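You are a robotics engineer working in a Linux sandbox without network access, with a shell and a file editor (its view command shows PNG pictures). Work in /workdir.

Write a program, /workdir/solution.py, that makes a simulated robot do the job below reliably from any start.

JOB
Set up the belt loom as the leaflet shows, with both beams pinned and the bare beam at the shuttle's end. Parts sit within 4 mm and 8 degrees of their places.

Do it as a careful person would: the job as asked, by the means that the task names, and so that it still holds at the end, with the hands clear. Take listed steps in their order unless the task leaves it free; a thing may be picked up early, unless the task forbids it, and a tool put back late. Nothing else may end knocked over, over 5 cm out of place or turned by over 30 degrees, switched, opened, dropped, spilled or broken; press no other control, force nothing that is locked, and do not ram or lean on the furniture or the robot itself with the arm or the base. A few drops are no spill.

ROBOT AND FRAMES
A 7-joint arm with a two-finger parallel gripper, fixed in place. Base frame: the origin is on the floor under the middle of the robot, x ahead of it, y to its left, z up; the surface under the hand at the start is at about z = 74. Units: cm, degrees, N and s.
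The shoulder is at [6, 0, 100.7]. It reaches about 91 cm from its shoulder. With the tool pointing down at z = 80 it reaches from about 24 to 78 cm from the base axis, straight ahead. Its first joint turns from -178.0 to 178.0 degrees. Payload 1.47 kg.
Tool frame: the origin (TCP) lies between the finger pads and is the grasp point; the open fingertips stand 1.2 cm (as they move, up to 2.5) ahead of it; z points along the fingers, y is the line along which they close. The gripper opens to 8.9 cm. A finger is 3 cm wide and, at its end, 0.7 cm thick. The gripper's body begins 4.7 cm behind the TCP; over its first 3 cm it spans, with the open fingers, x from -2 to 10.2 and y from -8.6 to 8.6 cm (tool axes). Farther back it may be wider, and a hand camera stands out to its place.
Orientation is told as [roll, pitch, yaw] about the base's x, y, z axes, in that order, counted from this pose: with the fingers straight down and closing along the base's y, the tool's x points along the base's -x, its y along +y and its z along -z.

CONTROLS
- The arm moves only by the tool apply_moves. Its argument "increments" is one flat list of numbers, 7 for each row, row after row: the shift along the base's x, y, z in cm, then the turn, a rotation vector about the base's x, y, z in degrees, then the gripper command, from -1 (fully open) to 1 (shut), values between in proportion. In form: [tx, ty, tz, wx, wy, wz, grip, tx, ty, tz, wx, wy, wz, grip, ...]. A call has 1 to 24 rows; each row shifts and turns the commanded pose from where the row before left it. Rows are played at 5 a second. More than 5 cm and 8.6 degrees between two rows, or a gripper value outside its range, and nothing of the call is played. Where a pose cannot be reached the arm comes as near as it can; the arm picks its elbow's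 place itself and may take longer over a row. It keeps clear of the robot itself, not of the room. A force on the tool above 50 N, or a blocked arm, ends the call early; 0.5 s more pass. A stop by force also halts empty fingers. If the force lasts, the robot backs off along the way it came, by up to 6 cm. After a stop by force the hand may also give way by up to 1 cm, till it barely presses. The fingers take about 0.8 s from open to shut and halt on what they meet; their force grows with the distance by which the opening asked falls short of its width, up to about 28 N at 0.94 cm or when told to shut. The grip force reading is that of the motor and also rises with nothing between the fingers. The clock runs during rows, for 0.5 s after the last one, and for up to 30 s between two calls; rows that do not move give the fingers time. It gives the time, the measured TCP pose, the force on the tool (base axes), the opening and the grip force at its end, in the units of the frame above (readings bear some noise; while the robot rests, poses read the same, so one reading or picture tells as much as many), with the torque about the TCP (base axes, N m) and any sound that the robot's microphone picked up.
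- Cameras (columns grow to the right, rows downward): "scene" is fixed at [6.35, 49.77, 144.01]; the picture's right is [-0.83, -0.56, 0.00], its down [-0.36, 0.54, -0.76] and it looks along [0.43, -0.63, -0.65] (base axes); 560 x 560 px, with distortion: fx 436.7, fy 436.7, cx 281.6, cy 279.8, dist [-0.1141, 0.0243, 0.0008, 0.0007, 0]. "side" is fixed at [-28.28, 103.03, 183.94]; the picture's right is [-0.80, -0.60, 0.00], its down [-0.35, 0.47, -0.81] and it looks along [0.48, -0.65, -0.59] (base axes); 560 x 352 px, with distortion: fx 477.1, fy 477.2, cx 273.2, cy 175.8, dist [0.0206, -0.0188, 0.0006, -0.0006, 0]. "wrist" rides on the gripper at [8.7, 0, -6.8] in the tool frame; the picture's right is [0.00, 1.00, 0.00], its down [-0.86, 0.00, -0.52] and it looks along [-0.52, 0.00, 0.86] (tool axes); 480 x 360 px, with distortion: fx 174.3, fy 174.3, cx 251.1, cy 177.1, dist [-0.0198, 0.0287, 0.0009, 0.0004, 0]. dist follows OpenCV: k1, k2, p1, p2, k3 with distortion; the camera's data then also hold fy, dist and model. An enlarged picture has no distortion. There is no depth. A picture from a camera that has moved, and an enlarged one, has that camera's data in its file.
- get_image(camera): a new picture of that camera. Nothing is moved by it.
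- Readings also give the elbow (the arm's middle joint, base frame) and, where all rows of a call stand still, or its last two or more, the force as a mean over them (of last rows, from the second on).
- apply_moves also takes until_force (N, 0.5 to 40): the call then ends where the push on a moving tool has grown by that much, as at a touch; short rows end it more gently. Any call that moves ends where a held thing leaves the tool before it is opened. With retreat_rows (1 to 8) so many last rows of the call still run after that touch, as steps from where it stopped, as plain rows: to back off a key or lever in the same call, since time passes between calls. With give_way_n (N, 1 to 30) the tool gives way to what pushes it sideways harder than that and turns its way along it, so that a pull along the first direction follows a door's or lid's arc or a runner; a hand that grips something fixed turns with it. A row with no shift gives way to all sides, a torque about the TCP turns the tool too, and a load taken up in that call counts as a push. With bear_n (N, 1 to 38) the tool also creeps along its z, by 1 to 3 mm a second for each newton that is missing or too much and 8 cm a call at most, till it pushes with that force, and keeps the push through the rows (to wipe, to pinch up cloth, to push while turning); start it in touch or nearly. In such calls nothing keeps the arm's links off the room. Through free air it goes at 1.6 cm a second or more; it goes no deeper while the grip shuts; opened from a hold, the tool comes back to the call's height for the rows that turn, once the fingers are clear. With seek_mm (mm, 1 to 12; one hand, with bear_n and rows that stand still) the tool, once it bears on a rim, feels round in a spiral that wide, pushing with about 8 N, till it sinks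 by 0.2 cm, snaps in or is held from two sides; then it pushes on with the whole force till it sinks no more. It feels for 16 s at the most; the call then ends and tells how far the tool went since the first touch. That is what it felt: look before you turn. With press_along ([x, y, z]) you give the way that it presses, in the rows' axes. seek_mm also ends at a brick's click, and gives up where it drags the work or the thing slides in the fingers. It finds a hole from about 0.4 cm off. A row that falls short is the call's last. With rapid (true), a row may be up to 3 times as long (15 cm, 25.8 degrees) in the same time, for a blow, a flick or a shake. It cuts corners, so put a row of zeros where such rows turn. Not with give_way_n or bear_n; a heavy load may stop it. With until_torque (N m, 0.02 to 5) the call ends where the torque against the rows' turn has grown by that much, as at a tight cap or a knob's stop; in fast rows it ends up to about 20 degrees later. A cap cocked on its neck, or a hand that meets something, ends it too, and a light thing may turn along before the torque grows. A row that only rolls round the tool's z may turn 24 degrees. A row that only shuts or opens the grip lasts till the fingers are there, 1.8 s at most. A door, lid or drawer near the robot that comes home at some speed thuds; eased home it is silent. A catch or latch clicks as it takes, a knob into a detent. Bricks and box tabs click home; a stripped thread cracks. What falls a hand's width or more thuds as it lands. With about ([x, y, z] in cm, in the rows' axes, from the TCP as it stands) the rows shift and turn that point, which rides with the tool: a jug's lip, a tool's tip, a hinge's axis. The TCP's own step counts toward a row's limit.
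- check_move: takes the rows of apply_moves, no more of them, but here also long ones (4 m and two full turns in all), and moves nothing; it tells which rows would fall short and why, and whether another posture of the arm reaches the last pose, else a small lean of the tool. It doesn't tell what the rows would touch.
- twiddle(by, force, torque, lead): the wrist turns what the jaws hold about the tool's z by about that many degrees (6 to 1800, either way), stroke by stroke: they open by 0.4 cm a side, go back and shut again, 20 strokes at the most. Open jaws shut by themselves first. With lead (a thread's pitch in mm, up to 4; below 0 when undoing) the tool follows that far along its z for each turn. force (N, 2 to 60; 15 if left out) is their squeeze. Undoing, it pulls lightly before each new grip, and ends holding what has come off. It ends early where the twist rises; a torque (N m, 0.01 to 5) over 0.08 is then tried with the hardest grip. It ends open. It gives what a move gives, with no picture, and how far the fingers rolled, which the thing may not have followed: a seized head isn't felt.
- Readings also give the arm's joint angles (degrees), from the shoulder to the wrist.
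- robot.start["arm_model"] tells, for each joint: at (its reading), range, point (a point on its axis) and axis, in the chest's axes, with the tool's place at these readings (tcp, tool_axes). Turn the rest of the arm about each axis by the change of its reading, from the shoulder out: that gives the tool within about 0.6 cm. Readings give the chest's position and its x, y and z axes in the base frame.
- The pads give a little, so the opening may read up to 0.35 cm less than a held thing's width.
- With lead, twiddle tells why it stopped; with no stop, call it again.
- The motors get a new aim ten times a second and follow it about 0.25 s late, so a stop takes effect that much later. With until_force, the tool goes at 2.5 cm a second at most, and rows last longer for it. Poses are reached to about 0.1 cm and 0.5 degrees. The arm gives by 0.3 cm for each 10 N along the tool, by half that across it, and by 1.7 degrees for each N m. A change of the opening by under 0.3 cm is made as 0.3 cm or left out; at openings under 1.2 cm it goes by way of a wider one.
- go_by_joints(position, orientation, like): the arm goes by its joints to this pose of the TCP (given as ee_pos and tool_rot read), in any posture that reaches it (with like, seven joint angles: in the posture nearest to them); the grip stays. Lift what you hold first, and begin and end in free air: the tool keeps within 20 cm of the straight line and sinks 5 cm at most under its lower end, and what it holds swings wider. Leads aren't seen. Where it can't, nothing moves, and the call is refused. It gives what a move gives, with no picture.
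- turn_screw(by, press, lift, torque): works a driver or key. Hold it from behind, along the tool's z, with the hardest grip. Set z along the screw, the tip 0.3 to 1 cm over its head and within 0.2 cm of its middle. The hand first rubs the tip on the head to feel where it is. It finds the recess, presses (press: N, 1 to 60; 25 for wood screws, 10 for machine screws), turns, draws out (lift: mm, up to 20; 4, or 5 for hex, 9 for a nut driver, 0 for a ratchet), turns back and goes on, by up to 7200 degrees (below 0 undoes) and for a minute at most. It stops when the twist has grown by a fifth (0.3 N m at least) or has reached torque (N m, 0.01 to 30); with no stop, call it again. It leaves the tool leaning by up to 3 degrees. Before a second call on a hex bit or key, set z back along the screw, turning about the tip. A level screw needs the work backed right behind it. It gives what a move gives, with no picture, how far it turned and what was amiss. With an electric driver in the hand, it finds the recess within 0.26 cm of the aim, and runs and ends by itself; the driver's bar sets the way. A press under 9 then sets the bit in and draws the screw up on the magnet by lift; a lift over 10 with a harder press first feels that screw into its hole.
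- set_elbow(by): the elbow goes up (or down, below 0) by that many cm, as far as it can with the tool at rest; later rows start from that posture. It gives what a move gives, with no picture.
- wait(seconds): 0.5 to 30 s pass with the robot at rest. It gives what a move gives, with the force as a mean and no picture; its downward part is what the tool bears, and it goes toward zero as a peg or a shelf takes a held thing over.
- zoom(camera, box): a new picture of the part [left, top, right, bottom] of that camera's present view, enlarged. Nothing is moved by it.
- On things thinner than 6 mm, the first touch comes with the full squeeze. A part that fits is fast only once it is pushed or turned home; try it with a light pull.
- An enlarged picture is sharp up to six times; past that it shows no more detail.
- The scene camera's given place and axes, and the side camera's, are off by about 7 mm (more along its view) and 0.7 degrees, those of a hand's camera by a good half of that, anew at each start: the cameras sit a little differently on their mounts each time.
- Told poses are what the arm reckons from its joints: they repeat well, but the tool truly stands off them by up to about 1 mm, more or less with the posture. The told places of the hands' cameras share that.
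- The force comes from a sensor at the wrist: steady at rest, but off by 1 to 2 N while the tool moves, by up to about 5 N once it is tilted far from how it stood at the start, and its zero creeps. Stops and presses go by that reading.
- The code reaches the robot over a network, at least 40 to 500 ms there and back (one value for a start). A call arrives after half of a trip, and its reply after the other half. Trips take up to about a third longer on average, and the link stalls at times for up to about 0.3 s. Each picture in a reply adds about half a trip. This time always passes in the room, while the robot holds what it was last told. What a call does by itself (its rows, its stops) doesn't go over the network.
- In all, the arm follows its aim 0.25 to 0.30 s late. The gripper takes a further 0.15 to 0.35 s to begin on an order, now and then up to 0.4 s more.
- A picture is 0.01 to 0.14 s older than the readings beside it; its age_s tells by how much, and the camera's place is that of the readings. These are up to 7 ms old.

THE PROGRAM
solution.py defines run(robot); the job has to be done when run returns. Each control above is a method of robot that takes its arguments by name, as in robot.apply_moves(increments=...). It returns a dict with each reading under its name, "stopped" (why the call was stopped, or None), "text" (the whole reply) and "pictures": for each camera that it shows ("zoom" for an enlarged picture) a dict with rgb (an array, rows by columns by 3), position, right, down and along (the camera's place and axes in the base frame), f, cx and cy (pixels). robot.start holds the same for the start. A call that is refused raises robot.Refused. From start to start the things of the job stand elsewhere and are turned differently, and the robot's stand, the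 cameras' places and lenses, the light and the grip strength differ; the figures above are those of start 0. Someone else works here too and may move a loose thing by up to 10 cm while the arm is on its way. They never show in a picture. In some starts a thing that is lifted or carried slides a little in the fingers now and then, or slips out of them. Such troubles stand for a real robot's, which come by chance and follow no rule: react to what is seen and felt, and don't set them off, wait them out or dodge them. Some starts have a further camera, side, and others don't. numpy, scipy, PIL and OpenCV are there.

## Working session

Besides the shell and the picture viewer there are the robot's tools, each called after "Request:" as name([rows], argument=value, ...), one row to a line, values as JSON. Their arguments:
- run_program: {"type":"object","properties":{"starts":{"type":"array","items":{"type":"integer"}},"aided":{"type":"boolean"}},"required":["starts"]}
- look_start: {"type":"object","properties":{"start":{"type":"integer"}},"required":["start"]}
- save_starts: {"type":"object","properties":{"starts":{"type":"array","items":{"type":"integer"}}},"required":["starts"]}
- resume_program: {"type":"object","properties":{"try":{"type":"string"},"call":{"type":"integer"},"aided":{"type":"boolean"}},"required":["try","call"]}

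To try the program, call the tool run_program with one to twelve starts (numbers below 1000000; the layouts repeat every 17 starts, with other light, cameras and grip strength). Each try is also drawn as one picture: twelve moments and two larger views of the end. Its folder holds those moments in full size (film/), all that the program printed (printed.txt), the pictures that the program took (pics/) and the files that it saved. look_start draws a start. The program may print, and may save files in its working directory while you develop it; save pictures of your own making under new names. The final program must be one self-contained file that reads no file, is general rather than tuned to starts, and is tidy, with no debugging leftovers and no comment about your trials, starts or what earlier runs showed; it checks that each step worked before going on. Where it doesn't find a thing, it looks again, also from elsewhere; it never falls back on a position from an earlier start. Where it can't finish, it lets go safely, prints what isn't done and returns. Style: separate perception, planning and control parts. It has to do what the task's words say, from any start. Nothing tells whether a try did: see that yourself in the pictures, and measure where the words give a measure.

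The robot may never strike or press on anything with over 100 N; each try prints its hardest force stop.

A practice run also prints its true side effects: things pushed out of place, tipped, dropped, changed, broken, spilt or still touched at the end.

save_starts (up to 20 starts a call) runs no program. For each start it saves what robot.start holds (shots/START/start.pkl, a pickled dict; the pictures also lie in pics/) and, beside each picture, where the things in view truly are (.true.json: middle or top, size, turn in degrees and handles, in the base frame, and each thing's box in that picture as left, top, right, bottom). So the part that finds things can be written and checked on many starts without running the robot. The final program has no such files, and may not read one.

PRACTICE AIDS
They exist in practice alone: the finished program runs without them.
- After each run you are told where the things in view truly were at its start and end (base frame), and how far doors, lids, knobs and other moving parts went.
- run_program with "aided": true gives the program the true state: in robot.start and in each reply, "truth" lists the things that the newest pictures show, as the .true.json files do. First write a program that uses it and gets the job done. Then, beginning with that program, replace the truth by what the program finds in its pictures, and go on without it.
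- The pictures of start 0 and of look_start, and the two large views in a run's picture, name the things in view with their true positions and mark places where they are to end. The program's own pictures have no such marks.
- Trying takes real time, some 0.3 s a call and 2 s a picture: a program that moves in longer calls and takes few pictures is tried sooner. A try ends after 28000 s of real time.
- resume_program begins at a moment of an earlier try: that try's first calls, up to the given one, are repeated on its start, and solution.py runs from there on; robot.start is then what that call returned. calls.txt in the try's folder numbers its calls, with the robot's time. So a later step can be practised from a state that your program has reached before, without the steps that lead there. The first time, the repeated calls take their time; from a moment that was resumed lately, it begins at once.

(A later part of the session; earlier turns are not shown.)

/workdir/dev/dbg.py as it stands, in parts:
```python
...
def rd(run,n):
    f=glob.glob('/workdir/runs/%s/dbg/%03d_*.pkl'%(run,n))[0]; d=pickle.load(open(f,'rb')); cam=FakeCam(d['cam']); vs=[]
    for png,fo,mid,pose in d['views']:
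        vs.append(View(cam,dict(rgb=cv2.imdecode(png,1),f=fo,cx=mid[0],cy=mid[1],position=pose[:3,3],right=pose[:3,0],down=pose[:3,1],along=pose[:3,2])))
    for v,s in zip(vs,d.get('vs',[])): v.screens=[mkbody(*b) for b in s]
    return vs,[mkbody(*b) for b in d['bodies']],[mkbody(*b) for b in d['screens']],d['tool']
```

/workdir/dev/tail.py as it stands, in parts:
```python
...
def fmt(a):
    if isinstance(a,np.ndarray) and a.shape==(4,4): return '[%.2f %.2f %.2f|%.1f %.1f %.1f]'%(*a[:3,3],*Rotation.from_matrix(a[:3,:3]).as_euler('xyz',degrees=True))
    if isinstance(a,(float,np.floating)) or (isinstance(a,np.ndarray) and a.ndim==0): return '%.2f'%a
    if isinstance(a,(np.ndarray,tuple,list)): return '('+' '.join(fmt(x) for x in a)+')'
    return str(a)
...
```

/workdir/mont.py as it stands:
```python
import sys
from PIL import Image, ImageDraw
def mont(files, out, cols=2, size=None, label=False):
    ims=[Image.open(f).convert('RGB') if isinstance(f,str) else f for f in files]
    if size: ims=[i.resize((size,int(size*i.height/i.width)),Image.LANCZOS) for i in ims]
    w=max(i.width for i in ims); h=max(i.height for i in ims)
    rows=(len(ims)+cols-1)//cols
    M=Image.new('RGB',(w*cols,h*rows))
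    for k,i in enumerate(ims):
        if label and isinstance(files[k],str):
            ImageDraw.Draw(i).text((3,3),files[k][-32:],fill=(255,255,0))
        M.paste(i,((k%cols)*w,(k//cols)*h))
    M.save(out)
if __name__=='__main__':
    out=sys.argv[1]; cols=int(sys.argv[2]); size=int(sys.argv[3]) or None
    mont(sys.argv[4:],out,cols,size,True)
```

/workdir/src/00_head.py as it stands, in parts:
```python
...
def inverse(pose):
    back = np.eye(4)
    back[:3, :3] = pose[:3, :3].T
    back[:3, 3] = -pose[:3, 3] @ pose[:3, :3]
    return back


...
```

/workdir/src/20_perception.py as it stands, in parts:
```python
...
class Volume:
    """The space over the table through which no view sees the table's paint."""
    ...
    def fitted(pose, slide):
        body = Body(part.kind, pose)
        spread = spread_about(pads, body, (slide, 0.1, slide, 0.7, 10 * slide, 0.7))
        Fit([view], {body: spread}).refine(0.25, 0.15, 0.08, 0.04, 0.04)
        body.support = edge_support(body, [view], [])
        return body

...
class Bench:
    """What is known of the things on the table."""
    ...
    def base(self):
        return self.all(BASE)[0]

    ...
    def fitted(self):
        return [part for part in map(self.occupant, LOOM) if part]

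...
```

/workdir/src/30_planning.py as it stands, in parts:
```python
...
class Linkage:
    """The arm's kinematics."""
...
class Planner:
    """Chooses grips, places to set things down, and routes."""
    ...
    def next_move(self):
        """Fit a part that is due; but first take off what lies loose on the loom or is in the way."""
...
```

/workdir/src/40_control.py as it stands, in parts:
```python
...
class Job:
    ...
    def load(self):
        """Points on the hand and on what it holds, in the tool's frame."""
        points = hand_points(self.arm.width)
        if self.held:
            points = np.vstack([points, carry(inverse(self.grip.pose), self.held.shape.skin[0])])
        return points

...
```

```bash
cd /workdir && cat src/40_control.py
```

```text
# ======================================================================================
# Control
# ======================================================================================

class Setback(Exception):
    """A step did not go as planned."""


class Arm:
    """Moves the tool and the fingers, and takes pictures with the hand camera."""

    FULL_OPENING = 8.88

    def __init__(self, robot):
        self.robot, self.reading = robot, robot.start
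        self.linkage = Linkage(robot.start)
        self.grip = -1.0
        self.camera = Camera(robot.start['pictures']['wrist'], self.tool)

    @property
    def tool(self):
        turn = Rotation.from_euler('xyz', self.reading['tool_rot'], degrees=True)
        return frame(self.reading['ee_pos'], turn.as_rotvec(degrees=True)) @ FINGERS_DOWN

    @property
    def width(self):
        return round(self.reading['width'], 1)

    @property
    def hand(self):
        return Body(fingers(self.width), self.tool)

    def play(self, steps, **options):
        """Play rows of steps. Tells whether all of them ran."""
        for first in range(0, len(steps), 24):
            rows = [float(value) for step in steps[first:first + 24] for value in (*step, self.grip)]
            self.reading = self.robot.apply_moves(increments=rows, **options)
            if self.reading['stopped']:
                note('stopped', self.reading['stopped'][8:60], self.reading['force'], self.tool)  # DEV
                return False
        return True

    def move(self, pose, pace=3.0, **options):
        """Go straight to a pose, at so many centimetres a row."""
        step = difference(pose, self.tool)
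        count = int(max(length(step[:3]) / pace, length(step[3:]) / 7)) + 1
        return self.play([step / count] * count, **options)

    def settle(self, pose, tolerance=0.03):
        """Go to a pose, correcting for the friction in the joints until the tool stands over it."""
        for _ in range(8):
            self.move(pose, 0.5)
            if length(difference(pose, self.tool)[:2]) < tolerance:
                break
        note('settle', _, difference(self.tool, pose))  # DEV

    def bear_down(self, **options):
        self.play(np.zeros((2, 6)), bear_n=7, press_along=[0, 0, -1], **options)

    def swing(self, pose):
        """Go to a pose by the joints. Tells whether the tool got there."""
        posture = self.linkage.posture(pose)
        if posture is None:
            raise Setback('a pose is out of reach')
        turn = Rotation.from_matrix((pose @ FINGERS_DOWN.T)[:3, :3]).as_euler('xyz', degrees=True)
        self.reading = self.robot.go_by_joints(position=pose[:3, 3].tolist(), orientation=turn.tolist(),
                                               like=posture.tolist())
        if self.reading['stopped']: note('swing stopped', self.reading['stopped'])  # DEV
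        return not self.reading['stopped']

    def open_to(self, width):
        self.grip = float(np.clip(1 - 2 * width / self.FULL_OPENING, -1, 1))
        self.play([np.zeros(6)])

    def look(self, points=None):
        """A view of the points, or else of all that lies in front of the fingers."""
        if points is None:
            points = carry(self.tool, np.array([[16, -26, 26], [16, 26, 26], [-22, 0, 26]]))
        reply = self.robot.zoom(camera='wrist', box=self.camera.box_round(points, self.tool))
        return View(self.camera, reply['pictures']['zoom'], [self.hand])


class Job:
    """Builds the loom part by part, checking each step and looking round afresh after a setback."""

    PATIENCE = 12
    SHIFTS = ((0, 0), (-0.08, 0), (0.08, 0), (-0.2, 0), (0.2, 0), (0, 0.1), (0, -0.1))

    def __init__(self, robot):
        self.arm, self.bench = Arm(robot), Bench()
        self.planner = Planner(self.arm.linkage, self.bench)
        self.troubles = (Setback, robot.Refused)
        self.surveys = self.fumbles = 0
        self.calibrated = self.just_surveyed = False
        self.held = self.grip = None

    # Getting about

    def carried(self):
        """The held part, at its present pose."""
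        self.held.pose = self.arm.tool @ inverse(self.grip.pose)
        return self.held

    def load(self):
        """Points on the hand and on what it holds, in the tool's frame."""
        points = hand_points(self.arm.width)
        if self.held:
            points = np.vstack([points, carry(inverse(self.grip.pose), self.held.shape.skin[0])])
        return points

    def check_hold(self):
        if self.held and self.arm.width < self.grip.width - 0.6:
            name, self.held = self.held.kind.name, None
            raise Setback(f'the {name} slipped out of the fingers')

    def insist(self, arrived):
        self.check_hold()
        if not arrived:
            raise Setback('the arm was stopped on its way')

    def cross(self, pose):
        """Go up, and across above everything to a place over the pose."""
        arm, load = self.arm, self.load()
        lifted, over = self.planner.route(arm.tool, pose, load)
        if apart(lifted, arm.tool) > 0.5:
            self.insist(arm.move(lifted))
        try:
            self.insist(arm.swing(over))
        except arm.robot.Refused:
            # Close to the stand, only straight moves steer the elbow round what is behind it.
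            note('detour')  # DEV
            start, end = (self.planner.aloft(tool, load, CRUISE, 15) for tool in (lifted, over))
            self.insist(arm.move(start) and arm.swing(end) and arm.move(over, 1.0))

    def rise(self):
        self.arm.move(raised(self.arm.tool, np.clip(CRUISE + 5 - self.arm.tool[2, 3], 0, HOVER)), 1.5)

    # Looking

    def look_at(self, *bodies):
        return self.arm.look(np.vstack([body.corners for body in bodies]))

    def views_from(self, poses, points=None):
        if not self.held:
            self.arm.open_to(self.arm.FULL_OPENING)
        views = []
        for pose in poses:
            self.cross(pose)
            if apart(pose, self.arm.tool) > 1:
                self.insist(self.arm.move(pose))
            views.append(self.arm.look(points))
            if self.held:
                views[-1].ignore(Body(self.held.kind, self.carried().pose))
        return views

    def loom_views(self):
        base = self.bench.base
        return self.views_from(self.planner.viewpoints(base.centre + 3 * UP),
                               np.vstack([base.corners, base.corners + 6 * UP]))

    def survey(self):
        """Look over the whole table, and again from elsewhere while a part is missing."""
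        for _ in range(3):
            views = self.views_from(survey_poses(self.surveys))
            self.surveys += 1
            if self.calibrated or self.bench.calibrate(views):
                self.bench.survey(views, self.held)
            show('survey', views, self.bench.bodies, [])  # DEV
            if self.bench.all(BASE) and not self.calibrated:
                self.calibrated = self.bench.calibrate(self.loom_views() + views)
            if self.calibrated and not set(self.bench.missing(self.held)) & {BASE, *PARTS}:
                break
        if not self.bench.all(BASE):
            raise Setback('the base was not found')
        self.just_surveyed = True

    def approach(self, pose, height):
        """Go to a height over the pose, if a look from above shows nothing new round it."""
        self.cross(raised(pose, height))
        surveyed, self.just_surveyed = self.just_surveyed, False
        if not surveyed:
            spot = pose[:3, 3] * (1 - UP) + TABLE_TOP * UP
            view = self.arm.look(spot + np.c_[circle(14), np.zeros(24)])
            if self.held:
                view.ignore(self.carried())
            if self.bench.stranger_near(spot, view):
                show('stranger', [view], self.bench.bodies, [])  # DEV
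                raise Setback('something on the table has been moved')
        self.insist(self.arm.move(raised(pose, height), 2.0))

    # Picking

    def close_in(self, plan):
        """Come down over the part, looking on the way. Gives the pose to grip it at, if the plan holds."""
        part, grip = plan.part, plan.grip
        planned = part.pose @ grip.pose
        tips = carry(planned, hand_points(self.arm.width))[:, 2].min()
        above = min(part.corners[:, 2].max() + 0.8 - tips, HOVER - 1)
        for height, options in ((above, {'pace': 1.5}), (0.5, {'pace': 0.5, 'until_force': 5})):
            if not self.bench.inspect(part, part.pose @ part.kind.lookalikes, [self.look_at(part)]):
                self.bench.bodies.remove(part)
                raise Setback(f'the {part.kind.name} is not where it was seen')
            part.pose = part.kind.twin_nearest(part.pose, planned @ inverse(grip.pose))
            tool = part.pose @ grip.pose
            if apart(tool, planned) > 1.2 or part in self.bench.fitted():
                return None
            self.insist(self.arm.move(raised(tool, height), **options))
        return tool

    def pick(self, plan):
        """Take up the plan's part. Tells whether it did; if not, the part lies otherwise than it seemed."""
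        part, grip = plan.part, plan.grip
        self.arm.open_to(grip.width + plan.pick_slack)
        self.approach(part.pose @ grip.pose, HOVER)
        tool = self.close_in(plan)
        if tool is None:
            self.rise()
            return False
        self.arm.settle(raised(tool, 0.5), 0.08)
        if not self.arm.move(tool, 0.15, until_force=4):
            self.arm.move(raised(self.arm.tool, 0.08))
        note('at pick', difference(self.arm.tool, tool)[:3], self.arm.reading['force'])  # DEV
        self.arm.open_to(0)
        note('shut', self.arm.reading['width'], self.arm.reading['force'])  # DEV
        if abs(self.arm.width - grip.width) > 0.4:
            self.arm.open_to(max(self.arm.width, grip.width) + plan.pick_slack)
            self.bench.bodies.remove(part)
            raise Setback(f'the fingers did not get the {part.kind.name}')
        self.bench.bodies.remove(part)
        miss = (inverse(tool) @ self.arm.tool)[:3, 3]
        self.held, self.grip = part, grip._replace(pose=grip.pose @ frame(miss * (1, 0, 1)))
        self.fumbles = 0
        self.insist(self.arm.move(raised(self.arm.tool, 3.5), 0.7))
        return True

    # Placing

    def beam_under(self, pin_seat):
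        return min(((self.bench.occupant(berth), berth) for berth in LOOM if berth.kind in BEAMS),
                   key=lambda pair: length(self.bench.seat(pair[1], pin_seat)[:3, 3] - pin_seat[:3, 3]))

    def sight(self, plan):
        """Fit the loom and the held part in the same views.

        Gives two poses of the tool: the one over which the part enters, and the one that seats it.
        """
        part, goal = self.carried(), plan.goal
        views = [self.arm.look(np.vstack([part.corners + UP, part.corners - 2 * UP]))]
        if not fit_held(part, views[0], self.arm.hand):
            show('sight', views, self.bench.bodies + [part], [])  # DEV
            raise Setback(f'the {part.kind.name} cannot be made out between the fingers')
        self.grip = self.grip._replace(pose=inverse(part.pose) @ self.arm.tool)
        offset = np.zeros(3)
        if plan.berth:
            views.append(self.look_at(self.bench.base))
            if not self.bench.refit_base(views, [part]):
                raise Setback('the base is no longer where it was')
            goal = self.bench.seat(plan.berth, goal)
        if plan.berth and part.kind is PIN:
            beam, berth = self.beam_under(goal)
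            if not beam or not self.bench.inspect_seated(beam, berth, views, [part]):
                raise Setback('a beam is out of its slots')
            offset = min((carry(beam.pose, np.array([0, y, 1.2])) - goal[:3, 3] for y in (-7.8, 7.8)), key=length)
        show('sight', views, self.bench.bodies + [part], [])  # DEV
        note('sight', difference(part.pose, goal), offset)  # DEV
        return frame(offset * (1 - UP)) @ goal @ self.grip.pose, goal @ self.grip.pose

    def beam_tipped(self, plan):
        """Whether the pin has pushed the beam's end down instead of entering its hole."""
        beam, berth = self.beam_under(plan.goal)
        return not self.bench.inspect_seated(beam, berth, [self.look_at(beam)], [self.carried()])

    def lower(self, plan, entering, seated):
        """Lower the held part into its berth by feel. Tells whether it went in."""
        arm, kind, release = self.arm, self.held.kind, release_height(plan.berth)
        entry = HANDLING[kind].entry
        home = seated[2, 3] + release + PLAY[kind][2]
        arm.settle(raised(entering, entry + 0.25))
        going = arm.move(raised(entering, entry - 0.35), 0.12, until_force=8)
        note('entered', going, difference(arm.tool, entering)[:3], arm.reading['force'])  # DEV
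        if going and kind is PIN:
            going = not self.beam_tipped(plan) and arm.move(raised(seated, entry - 1.5), 0.2, until_force=8)
        if going:
            arm.move(raised(seated, release or -0.15), 0.25, until_force=6)
        self.check_hold()
        for options in ({}, {'seek_mm': 3}):
            if kind in POSTS and home < arm.tool[2, 3] < home + entry:
                arm.bear_down(**options)
                note('seek' if options else 'bear', difference(arm.tool, seated)[:3])  # DEV
                self.check_hold()
        note('lowered', difference(arm.tool, seated)[:3], arm.reading['force'])  # DEV
        return arm.tool[2, 3] < home

    def insert(self, plan, entering):
        """Try until the part goes in: each miss is followed by a try where the chamfer pushed it to."""
        for shift in self.SHIFTS:
            offset = self.arm.tool[:3, :2] @ shift * (1 - UP)
            for _ in range(2):
                self.insist(self.arm.move(raised(entering, HANDLING[self.held.kind].entry + 0.8), 0.7))
                entering, seated = self.sight(plan)
                if self.lower(plan, frame(offset) @ entering, frame(offset) @ seated):
                    return
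                offset = np.clip(difference(self.arm.tool, entering)[:3], -0.3, 0.3) * (1 - UP)
        raise Setback(f'the {self.held.kind.name} does not go in')

    def let_go(self, slack):
        self.bench.bodies.append(self.carried())
        self.held = None
        self.arm.open_to(self.grip.width + slack)
        self.arm.move(raised(self.arm.tool, HOVER), 1.5)

    def set_aside(self):
        """Put the held part down by feel alone, on bare table if that can be reached."""
        goal = self.planner.blind_goal()
        with contextlib.suppress(*self.troubles):
            self.cross(raised(goal, 2 * self.held.shape.radius))
        if self.held:
            self.arm.move(raised(self.arm.tool, goal[2, 3] - self.arm.tool[2, 3]), 0.5, until_force=4)
            self.let_go(3.0)

    def check(self, plan):
        part = plan.part
        views = [self.look_at(part)]
        if plan.berth:
            views.append(self.look_at(self.bench.base))
            seen = self.bench.refit_base(views) and self.bench.inspect_seated(part, plan.berth, views)
        else:
            seen = self.bench.inspect(part, [plan.goal, part.pose], views)
        note('check', inverse(self.bench.base.pose) @ part.pose)  # DEV
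        if not seen:
            self.bench.bodies.remove(part)
            raise Setback(f'the {part.kind.name} is not where it was put')

    def place(self, plan):
        """Put the held part in its place, unless it has slid so far that a new plan is needed."""
        planned = plan.goal @ self.grip.pose
        self.approach(planned, 3.5 + (HANDLING[self.held.kind].entry if plan.berth else 0))
        entering, seated = self.sight(plan)
        if apart(seated, planned) > 0.6:
            return
        if plan.berth:
            self.insert(plan, entering)
        else:
            self.insist(self.arm.move(raised(seated, 0.6), 0.5, until_force=6))
            self.arm.move(raised(seated, -0.3), 0.12, until_force=3)
        self.let_go(plan.place_slack)
        self.check(plan)

    # The whole job

    def step(self):
        plan = self.planner.onward(self.carried(), self.grip) if self.held else self.planner.next_move()
        if plan is NO_PLAN:
            raise Setback(f'no way was found to fit the {self.planner.due_berths()[0].kind.name}')
        note('==== plan', plan.part.kind.name, plan.cost, plan.part.pose @ plan.grip.pose, plan.goal @ plan.grip.pose, plan.pick_slack, plan.place_slack, bool(plan.berth))  # DEV
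        if self.held or self.pick(plan):
            self.place(plan)

    def confirm(self):
        """Look at the finished loom from three sides. Tells whether every part is in its place."""
        views = self.loom_views()
        if not self.bench.refit_base(views):
            raise Setback('the base is no longer where it was')
        for berth in LOOM:
            part = self.bench.occupant(berth)
            if part and not self.bench.inspect_seated(part, berth, views):
                self.bench.bodies.remove(part)
                raise Setback(f'a {part.kind.name} is out of its place')
            note('final', berth.kind.name, part and difference(inverse(self.bench.seat(berth, part.pose)) @ part.pose, np.eye(4)))  # DEV
        return not self.bench.open_berths()

    def take_stock(self):
        """Get clear and look round. A part that would not go in twice is put down, to be taken anew."""
        self.rise()
        self.fumbles += 1
        if self.held and self.fumbles > 2:
            self.set_aside()
        self.survey()

    def work(self):
        """Build the loom. Gives None when it is done, or else the last setback."""
        unsure, best, tries, last = True, 0, 0, 'no headway was made'
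        while tries < self.PATIENCE:
            try:
                if unsure:
                    self.take_stock()
                    unsure = False
                if self.held or self.bench.open_berths():
                    self.step()
                elif self.confirm():
                    return None
            except self.troubles as trouble:
                note('SETBACK', trouble)  # DEV
                unsure, last = True, trouble
            done = len(self.bench.fitted())
            best, tries = max(best, done), 0 if done > best else tries + 1
        return last

    def give_up(self, reason):
        """Put down what is held, get clear and tell what is not done."""
        undone = Counter(berth.kind.name for berth in self.bench.open_berths())
        with contextlib.suppress(*self.troubles):
            self.rise()
            if self.held:
                self.set_aside()
        print(f'The loom is not finished, as {reason}. Not seen in place:',
              ', '.join(f'{count} x {name}' for name, count in undone.items()) or 'the last check failed')


def run(robot):
    job = Job(robot)
    reason = job.work()
    if reason:
        job.give_up(reason)
```

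```bash
cd /workdir && cat build.py dev/ed.py dev/drop.py dev/tail.py dev/dbg.py dev/s.py dev/l.sh; ls runs | tail -30
```

```text
import glob,sys
s=''.join(open(f).read() for f in sorted(glob.glob('/workdir/src/*.py')))
if 'final' in sys.argv: s=''.join(l for l in s.splitlines(True) if not l.rstrip().endswith('# DEV'))
else:
    s+=open('/workdir/dev/tail.py').read()
    for a in sys.argv[1:]: s+=open(a).read()
open('/workdir/solution.py','w').write(s); compile(s,'solution.py','exec'); print(len(s.splitlines()),'lines')
def sub(f,a,b,n=1):
    f='/workdir/'+f; s=open(f).read(); assert s.count(a)>=1,('missing',a[:60]); assert n!=1 or s.count(a)==1,('many',a[:60]); open(f,'w').write(s.replace(a,b))
def span(f,a,z,b):
    f='/workdir/'+f; s=open(f).read(); i=s.index(a); j=s.index(z,i+1) if z else len(s); open(f,'w').write(s[:i]+b+s[j:])
H,K,P,PL,C='src/00_head.py','src/10_kit.py','src/20_perception.py','src/30_planning.py','src/40_control.py'
# practice only: drop some parts on the way
_cross=Job.cross; _D={}
def cross(self,pose):
    arm=self.arm
    if not _D:
        _D['rg']=np.random.default_rng(int(abs(sum(arm.robot.start['pictures']['wrist']['position']))*1e4)+int(arm.robot.start['pictures']['wrist']['f']*100))
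        _D['k']=[PARTS[i] for i in _D['rg'].choice(7,4,replace=False,p=np.array([1,1,1.2,1,1.3,1.3,1.7])/8.5)]
    rg=_D['rg']
    if self.held and self.held.kind in _D['k'] and self.fumbles==0 and rg.random()<1/max(1,len(self.planner.due_berths())):
        _D['k'].remove(self.held.kind)
        lifted,over=self.planner.route(arm.tool,pose,self.load()); f=rg.uniform(-.2,1.1); L=arm.linkage
        if f>0:
            arm.move(lifted); p=L.forward(L.posture(lifted)*(1-min(f,1))+L.posture(over)*min(f,1))[0]; _cross(self,p)
        v=np.r_[unit(over[:2,3]-lifted[:2,3])*rg.uniform(0,1.5),.3,rg.normal(size=2)*3,0].clip(-5,5)
        note('DROP',self.held.kind.name,f)
        arm.grip=1-2*(arm.width+1.5)/8.88; arm.play([v]*4); arm.open_to(0); self.check_hold()
    _cross(self,pose)
Job.cross=cross

# ---- dev
import os,time,pickle,warnings,traceback
warnings.filterwarnings('ignore',message='Gimbal')
cv2.setNumThreads(1)
_log=open('log.txt','w'); _S={'n':0,'job':None,'t0':time.time()}; os.makedirs('dbg',exist_ok=True)
def fmt(a):
    if isinstance(a,np.ndarray) and a.shape==(4,4): return '[%.2f %.2f %.2f|%.1f %.1f %.1f]'%(*a[:3,3],*Rotation.from_matrix(a[:3,:3]).as_euler('xyz',degrees=True))
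    if isinstance(a,(float,np.floating)) or (isinstance(a,np.ndarray) and a.ndim==0): return '%.2f'%a
    if isinstance(a,(np.ndarray,tuple,list)): return '('+' '.join(fmt(x) for x in a)+')'
    return str(a)
def note(tag,*a):
    j=_S['job']; print('%.0f'%(j.arm.reading['t'] if j else 0),tag,*map(fmt,a),file=_log,flush=True)
def show(tag,views,bodies,screens):
    _S['n']+=1; note('show',_S['n'],tag); cam=views[0].camera
    pk=lambda bs:[(b.kind.name if b.kind.name!='fingers' else _S['job'].arm.width,b.pose) for b in bs]
    pickle.dump(dict(views=[(cv2.imencode('.jpg',v.rgb,[1,97,cv2.IMWRITE_JPEG_SAMPLING_FACTOR,cv2.IMWRITE_JPEG_SAMPLING_FACTOR_444])[1],v.focal,v.middle,v.pose) for v in views],vs=[pk(v.screens) for v in views],cam=(cam.pose,cam.paint),bodies=pk(bodies),screens=pk(screens),tool=_S['job'].arm.tool),open('dbg/%03d_%s.pkl'%(_S['n'],tag),'wb'))
_init=Job.__init__
def _i(s,r): _init(s,r); _S['job']=s
Job.__init__=_i
_run=run
class _Spy:
    def __init__(s,r): s.r=r; s.seen=list(r.start.get('truth') or [])
    def __getattr__(s,n): return getattr(s.r,n)
    def zoom(s,**k):
        a=s.r.zoom(**k); j=_S['job']
        for t in a.get('truth') or []:
            if j.held and t['name'].endswith(j.held.kind.name) and length(j.carried().centre-t['centre'])<3:
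                note('truth-held',j.arm.tool[:3,:3].T@(t['centre']-j.held.centre),t['tilt']); continue
            if not any(t['name']==u['name'] and length(np.subtract(t['centre'],u['centre']))<.25 for u in s.seen):
                s.seen.append(t); note('truth',t['name'],t['centre'],t['yaw'],t['tilt'])
        return a
def run(robot):
    try: _run(_Spy(robot))
    except Exception: traceback.print_exc(file=_log); print(traceback.format_exc()[-300:])
    note('END real %.0f cpu %.0f'%(time.time()-_S['t0'],time.process_time()))
# helpers to read dbg pickles
exec(open('/workdir/dev/load.py').read())
class FakeCam:
    def __init__(s,c): s.pose,s.paint=c
def mkbody(n,p): return Body(BYNAME[n] if isinstance(n,str) else fingers(n),p)
def rd(run,n):
    f=glob.glob('/workdir/runs/%s/dbg/%03d_*.pkl'%(run,n))[0]; d=pickle.load(open(f,'rb')); cam=FakeCam(d['cam']); vs=[]
    for png,fo,mid,pose in d['views']:
        vs.append(View(cam,dict(rgb=cv2.imdecode(png,1),f=fo,cx=mid[0],cy=mid[1],position=pose[:3,3],right=pose[:3,0],down=pose[:3,1],along=pose[:3,2])))
    for v,s in zip(vs,d.get('vs',[])): v.screens=[mkbody(*b) for b in s]
    return vs,[mkbody(*b) for b in d['bodies']],[mkbody(*b) for b in d['screens']],d['tool']
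import sys,glob,re
num=lambda l:list(map(float,re.findall(r'-?\d+\.\d+',l)))
for f in sorted(glob.glob('/workdir/runs/%s*/log.txt'%sys.argv[1])):
    L=open(f).read().splitlines(); print('##',f.split('/')[-2],L[-1]); seq=[]; mins={}; ev=[]
    lo=lambda k,v:mins.__setitem__(k,min(mins.get(k,9),v))
    for l in L:
        w=l.split()
        if len(w)<2: continue
        if w[1]=='====': seq.append([w[3][:3]+('' if w[-1]=='True' else '>T'),0])
        elif w[1]=='lowered': seq[-1][1]+=1
        elif w[1] in('seek','bear','DROP','detour'): seq[-1][0]+={'s':'~','b':'_','D':'!','d':'^'}[w[1][0]]
        elif w[1]=='SETBACK' or 'Error' in l: ev.append(l[:110])
        elif w[1]=='held':
            v=num(l); lo('held',max(v[6],v[10]))
            if v[10]>v[6]+.02 and (abs(v[7])>.2 or abs(v[8])>.2 or abs(v[9])>2): ev.append('%s slid %s %s %.2f>%.2f'%(w[0],seq[-1][0],v[7:10],v[10],v[6]))
        elif w[1]=='inspect': v=num(l); lo('insp',v[-2]); lo('edge',v[-1])
        elif w[1]=='base': lo('base',num(l)[-1])
        elif w[1]=='found': lo('found',num(l)[-1])
        elif w[1]=='stranger' and num(l)[0]>1: ev.append(l)
        elif w[1]=='final' and 'None' not in l:
            v=num(l); d=sum(x*x for x in v[:3])**.5; lo('-final',-round(d,2))
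    print(' '.join('%s%s'%(a,'' if n==1 else '*%d'%n) for a,n in seq),mins)
    if ev: print('  '+'\n  '.join(ev[:int(sys.argv[2]) if len(sys.argv)>2 else 10]))
#!/bin/bash
# l.sh RUN t0 t1 [grep pattern]
awk -v a=$2 -v b=$3 '$1>=a && $1<=b' /workdir/runs/$1/log.txt | grep -a "${4:-.}" | grep -v " settle \| stopped " | cut -c1-${W:-135}
009_start35
009_start36
009_start37
009_start38
009_start39
009_start40
010_start36
010_start37
011_start41
011_start42
011_start43
011_start44
011_start45
011_start46
011_start47
011_start48
011_start49
011_start50
011_start51
012_start46
013_start41
013_start46
014_start41
015_start47
016_start41
016_start46
016_start47
016_start52
016_start53
016_start54
```

```bash
cd /workdir && cat dev/load.py dev/v.py dev/t3.py; ls runs/016_start41/dbg | tail -4; ls runs/016_start52/dbg | tail -3; tail -n 30 runs/016_start41/log.txt | cut -c1-170; du -sh runs
```

```text
import glob,pickle,time,sys,os
os.environ.setdefault('OPENBLAS_NUM_THREADS','1'); os.environ.setdefault('OMP_NUM_THREADS','1')
sys.path.insert(0,'/workdir')
for _f in sorted(glob.glob('/workdir/src/*.py')): exec(compile(open(_f).read(),_f,'exec'))
cv2.setNumThreads(1)
from mont import mont
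from PIL import Image
def fmt(a):
    if isinstance(a,np.ndarray) and a.shape==(4,4): return '[%.2f %.2f %.2f|%.1f %.1f %.1f]'%(*a[:3,3],*Rotation.from_matrix(a[:3,:3]).as_euler('xyz',degrees=True))
    if isinstance(a,(float,np.floating)): return '%.2f'%a
    if isinstance(a,(np.ndarray,tuple,list)): return '('+' '.join(fmt(x) for x in a)+')'
    return str(a)
VERB=set(os.environ.get('V','').split(','))
import warnings; warnings.filterwarnings('ignore',message='Gimbal')
def note(tag,*a):
    if tag in VERB or tag=='!': print(tag,*map(fmt,a))
def show(*a): pass
BYNAME={k.name:k for k in KINDS}
def overlay(view,bodies,screens=None,z=2):
    im=cv2.resize(view.rgb,None,fx=z,fy=z,interpolation=cv2.INTER_CUBIC)
    for b in bodies:
        t=Trace(b,view,bodies if screens is None else screens,.04)
        if t.count:
            o,c=t.nearest_edges()
            for p,oo,cc in zip(t.pixels,o,c): cv2.circle(im,tuple(int(round(a)) for a in (p+.5)*z-.5),1 if z>1 else 0,(0,255,0) if cc>0 and abs(oo)<t.reach/2 else (255,0,255),-1)
    return Image.fromarray(im)
def matpic(view):
    im=view.rgb//3
    for m,c in {PAINT:(0,70,90),GREY:(130,130,200),WHITE:(255,255,255),WALNUT:(255,60,160),BRASS:(255,255,0),OAK:(255,160,0),RED:(255,0,0),GREEN:(0,255,0)}.items(): im[(view.materials&m)>0]=c
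    return Image.fromarray(im)
# python3 dev/v.py RUN n[:view] ... -> /tmp/a.png  (RAW=1 no overlay)
exec(open('/workdir/dev/dbg.py').read())
ims=[]
for a in sys.argv[2:]:
    n,_,k=a.partition(':'); vs,bs,sc,tool=rd(sys.argv[1],int(n))
    for v in ([vs[int(k)]] if k else vs):
        if os.environ.get('RAW'): ims.append(overlay(v,[]))
        if os.environ.get('RAW')!='1': ims.append(overlay(v,bs,bs+sc))
c=int(os.environ.get('C',2)); w=1500//c
mont(ims,'/tmp/a.png',c,w)
exec(open('/workdir/dev/load.py').read())
import json
for n in map(int,sys.argv[1:]):
    st=pickle.load(open(f'/workdir/shots/{n}/start.pkl','rb')); th={}
    for f in glob.glob(f'/workdir/shots/{n}/**/*.true.json',recursive=True):
        j=json.load(open(f)); j=j if isinstance(j,list) else j.get('things',j)
        for t in j: th[(t['name'],tuple(t['centre']))]=t
    bench=Bench(); bench.table=np.array([(x,y,74.) for x in np.arange(26,90,.5) for y in np.arange(-60,55,.5)])
    for t in th.values():
        k=BYNAME[t['name'].replace('weaving ','').replace('brass ','')]; bench.bodies.append(Body(k,frame(t['centre'],(0,0,t['yaw']))@frame(turn=(t['tilt'],0,0) if t['centre'][2]<75.15 else (0,t['tilt'],0))))
    L=Linkage(st); pl=Planner(L,bench); out=[]; t0=time.time()
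    assert all(L.posture(p) is not None for i in range(3) for p in survey_poses(i))
    for kind in (SHUTTLE,SHORT_POST,TALL_POST,RED_BEAM,BARE_BEAM,PIN,ROD):
        while 1:
            fitted=[bench.occupant(b) for b in LOOM]; parts=[p for p in bench.all(kind) if p not in fitted]; berths=[b for b in LOOM if b.kind is kind and not bench.occupant(b)]
            if not parts: break
            p=pl.plan(berths,parts)
            if p is NO_PLAN: out.append(kind.name+' NONE'); break
            lean=lambda T:angle_between(T[:3,2],-UP)
            out.append('%s%.1f%s%s'%(kind.name[:3],p.cost,'/%d,%d'%(lean(p.part.pose@p.grip.pose)+.5,lean(p.goal@p.grip.pose)+.5) if lean(p.part.pose@p.grip.pose)>1 else '','' if p.berth else '*')); p.part.pose=p.goal
    print(n,' '.join(out),'%.1fs'%(time.time()-t0))
046_survey.pkl
047_survey.pkl
048_survey.pkl
049_survey.pkl
069_sight.pkl
070_sight.pkl
071_survey.pkl
860 SETBACK no way was found to fit the short post
905 kept ((loom  0.77) (leafl 0.82) (post  0.84) (pin r 0.73) (bare  0.77) (tall  0.80) (tall  0.81) (red w 0.73) (shutt 0.66) (short 0.77) (heddl 0.74) (pin 0.66) (short
905 show 42 survey
905 SETBACK no way was found to fit the short post
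948 kept ((loom  0.80) (leafl 0.83) (post  0.86) (pin r 0.76) (bare  0.77) (tall  0.82) (tall  0.78) (red w 0.72) (shutt 0.63) (short 0.78) (heddl 0.74) (pin 0.62) (short
948 show 43 survey
948 SETBACK no way was found to fit the short post
965 detour
998 kept ((loom  0.79) (leafl 0.84) (post  0.86) (pin r 0.75) (bare  0.75) (tall  0.81) (tall  0.78) (red w 0.72) (shutt 0.63) (short 0.78) (heddl 0.71) (pin 0.60) (short
998 show 44 survey
998 SETBACK no way was found to fit the short post
1044 kept ((loom  0.78) (leafl 0.82) (post  0.82) (pin r 0.72) (bare  0.76) (tall  0.80) (tall  0.80) (red w 0.72) (shutt 0.66) (short 0.78) (heddl 0.72) (pin 0.66) (shor
1044 show 45 survey
1044 SETBACK no way was found to fit the short post
1092 kept ((loom  0.80) (leafl 0.83) (post  0.87) (pin r 0.72) (bare  0.77) (tall  0.82) (tall  0.78) (red w 0.70) (shutt 0.65) (short 0.79) (heddl 0.73) (pin 0.60) (shor
1092 show 46 survey
1092 SETBACK no way was found to fit the short post
1139 kept ((loom  0.80) (leafl 0.84) (post  0.86) (pin r 0.76) (bare  0.75) (tall  0.81) (tall  0.79) (red w 0.73) (shutt 0.62) (short 0.79) (heddl 0.71) (pin 0.56) (shor
1139 guess pin [54.96 -51.15 78.94|0.2 0.6 78.7] 0.56
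1139 spot pin 0.31 1 [54.96 -51.15 78.94|0.2 0.6 78.7] 0.56
1139 found pin [54.96 -51.15 78.94|0.2 0.6 78.7] 0.56
1139 show 47 survey
1139 SETBACK no way was found to fit the short post
1186 kept ((loom  0.77) (leafl 0.82) (post  0.82) (pin r 0.73) (bare  0.77) (tall  0.79) (tall  0.80) (red w 0.73) (shutt 0.66) (short 0.78) (heddl 0.72) (short 0.76) (sh
1186 show 48 survey
1186 SETBACK no way was found to fit the short post
1229 kept ((loom  0.80) (leafl 0.82) (post  0.86) (pin r 0.72) (bare  0.77) (tall  0.81) (tall  0.79) (red w 0.72) (shutt 0.64) (short 0.79) (heddl 0.73) (short 0.77) (sh
1229 show 49 survey
1229 SETBACK no way was found to fit the short post
1245 END real 1250 cpu 355
2.0G	runs
```

```bash
cd /workdir && cat > dev/t7.py <<'E'
exec(open('/workdir/dev/dbg.py').read())
run,n=sys.argv[1],int(sys.argv[2])
vs,bs,sc,tool=rd(run,n)
st=pickle.load(open('/workdir/shots/%d/start.pkl'%(int(run.split('start')[1])%17),'rb'))
bench=Bench(); bench.bodies=bs; bench.table=Volume(vs).table
pl=Planner(Linkage(st),bench)
for b in bs: print(b.kind.name,fmt(b.pose),fmt(inverse(bench.base.pose)@b.pose),b in bench.fitted())
t=time.time(); p=pl.next_move(); print(p.cost,time.time()-t)
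if p.part: print(p.part.kind.name,fmt(p.part.pose@p.grip.pose),fmt(p.goal),p.berth is not None)
E
python3 dev/t7.py 016_start41 49; C=3 python3 dev/v.py 016_start41 49:1 49:4 49:7
```

```text
loom base [50.23 -9.71 75.30|-0.0 -0.0 -90.9] [0.00 0.00 0.00|0.0 0.0 0.0] False
leaflet [74.38 -7.17 87.36|-0.2 -0.0 -82.8] [-2.91 24.11 12.06|-0.2 0.0 8.1] False
post rack [48.21 23.37 75.28|-0.4 -0.1 -100.2] [-33.05 -2.53 -0.01|-0.4 -0.0 -9.3] False
pin rack [58.38 -49.22 75.83|0.2 0.1 78.9] [39.37 8.77 0.51|0.3 0.1 169.8] False
bare beam [45.37 -39.35 75.31|0.0 3.4 80.9] [29.71 -4.39 -0.01|0.0 3.4 171.8] False
tall post [51.16 22.83 80.80|-0.3 0.0 -99.6] [-32.55 0.43 5.51|-0.3 0.1 -8.7] False
tall post [50.09 16.92 80.81|-0.3 0.0 -100.9] [-26.63 -0.55 5.51|-0.4 0.1 -10.0] False
red warp beam [42.52 -31.69 75.26|0.2 2.4 83.0] [22.09 -7.36 -0.05|0.2 2.4 173.9] False
shuttle [50.21 -15.20 77.21|-0.0 -0.3 89.1] [5.49 0.07 1.91|-0.0 -0.3 -180.0] True
short post [45.62 3.86 78.81|-0.3 0.2 87.8] [-13.50 -4.82 3.51|-0.3 0.2 178.7] True
heddle rod [58.64 -47.72 78.09|2.4 0.0 80.5] [37.87 9.01 2.77|2.4 0.0 171.4] False
short post [63.36 -0.23 75.19|26.1 89.4 146.8] [-9.69 12.98 -0.11|23.9 89.4 -124.5] False
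short post [55.23 3.65 78.75|-0.6 0.1 89.6] [-13.44 4.80 3.45|-0.6 0.1 -179.5] True
short post [45.27 -23.14 78.85|0.2 -0.2 -90.4] [13.51 -4.75 3.54|0.2 -0.1 0.5] True
pin [60.84 -52.25 78.90|0.5 -0.0 82.1] [42.36 11.27 3.57|0.5 -0.1 173.0] False
pin [54.98 -51.13 78.94|0.0 0.4 78.6] [41.34 5.40 3.61|0.0 0.4 169.5] False
inf 9.463007688522339
```

View /tmp/a.png

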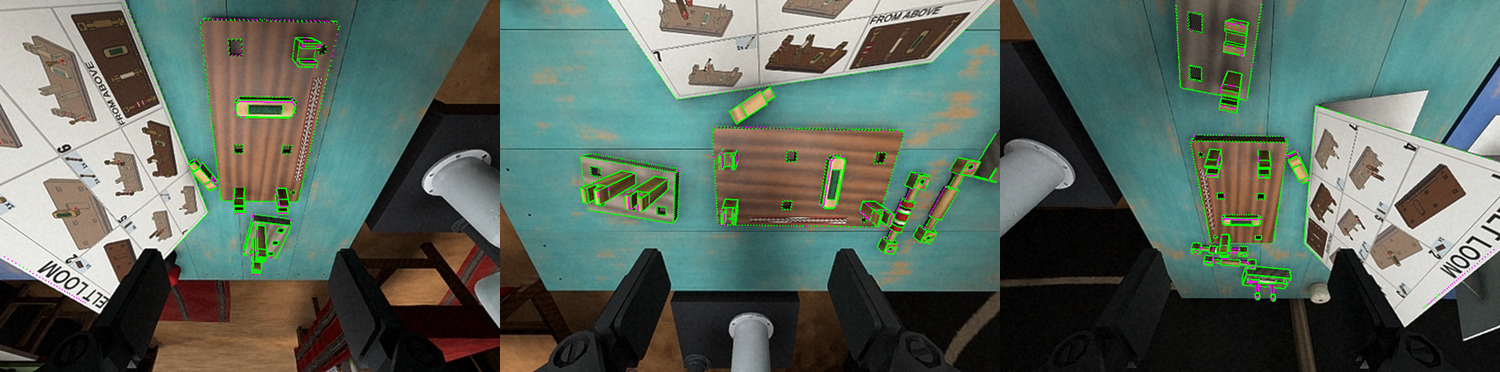

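```bash
cd /workdir && grep -a "SETBACK\|survey" runs/016_start52/log.txt | cut -c1-90 | tail -32
```

```text
25 show 1 survey
84 SETBACK increments must hold 7 numbers for each row
109 show 4 survey
136 SETBACK the shuttle cannot be made out between the fingers
164 show 6 survey
234 SETBACK the shuttle cannot be made out between the fingers
286 show 13 survey
496 SETBACK something on the table has been moved
522 show 35 survey
598 SETBACK increments must hold 7 numbers for each row
620 show 43 survey
635 SETBACK the tall post cannot be made out between the fingers
664 show 45 survey
681 SETBACK the tall post cannot be made out between the fingers
730 show 47 survey
852 SETBACK increments must hold 7 numbers for each row
876 show 60 survey
913 SETBACK the base is no longer where it was
940 show 63 survey
1014 SETBACK the red warp beam cannot be made out between the fingers
1068 show 71 survey
1068 SETBACK no way was found to fit the red warp beam
```

```bash
cd /workdir && python3 dev/t7.py 016_start52 71; tail -5 runs/016_start52/log.txt | cut -c1-200; C=3 python3 dev/v.py 016_start52 71:1 71:4 71:7
```

```text
leaflet [75.27 7.05 87.33|0.3 -0.4 -84.1] [-30.68 -6.98 12.11|0.3 -0.4 93.1] False
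post rack [49.95 30.49 75.29|0.3 0.1 81.0] [-6.55 -31.63 0.04|0.3 0.2 -101.8] False
pin rack [59.80 -34.25 75.82|0.1 -0.3 -98.2] [-13.19 33.51 0.62|0.2 -0.3 78.9] False
heddle rod [60.05 -32.69 78.12|1.6 -0.1 -97.9] [-13.52 31.97 2.92|1.6 -0.1 79.3] False
shuttle [39.62 -1.64 77.27|-0.1 -0.6 3.0] [5.35 -0.05 2.03|-0.2 -0.6 -179.8] True
short post [58.27 4.11 78.81|-0.3 0.2 -177.4] [-13.55 -4.88 3.58|-0.2 0.3 -0.2] True
short post [58.74 -5.48 78.84|-0.2 0.2 -177.6] [-13.55 4.72 3.62|-0.1 0.3 -0.4] True
short post [31.33 2.75 78.79|0.3 -0.3 3.1] [13.42 -4.84 3.55|0.3 -0.3 -179.8] True
short post [31.85 -6.86 78.75|-0.1 0.0 2.4] [13.38 4.77 3.52|-0.1 -0.0 179.5] True
tall post [47.21 3.53 80.78|0.1 -0.1 -176.2] [-2.48 -4.84 5.54|0.2 -0.1 0.9] True
tall post [47.79 -6.09 80.86|0.3 0.0 -176.4] [-2.58 4.79 5.64|0.3 0.0 0.8] True
loom base [44.97 -1.43 75.23|-0.0 -0.0 -177.2] [0.00 0.00 0.00|0.0 0.0 0.0] False
bare beam [51.01 -21.97 75.34|0.0 0.7 99.0] [-5.02 20.82 0.12|-0.0 0.8 -83.9] False
red warp beam [50.19 -6.90 77.72|-39.5 89.7 131.1] [-4.95 5.72 2.50|-40.0 89.8 -52.2] False
pin [56.54 -36.28 78.89|0.3 -0.2 -97.2] [-9.84 35.38 3.69|0.3 -0.2 80.0] False
pin [62.44 -37.13 78.92|0.3 -0.1 -97.2] [-15.69 36.52 3.72|0.4 -0.1 80.0] False
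inf 37.801576137542725
1068 found pin [56.54 -36.28 78.89|0.3 -0.2 -97.2] 0.58
1068 found pin [62.44 -37.13 78.92|0.3 -0.1 -97.2] 0.52
1068 show 71 survey
1068 SETBACK no way was found to fit the red warp beam
1100 END real 1200 cpu 328
```

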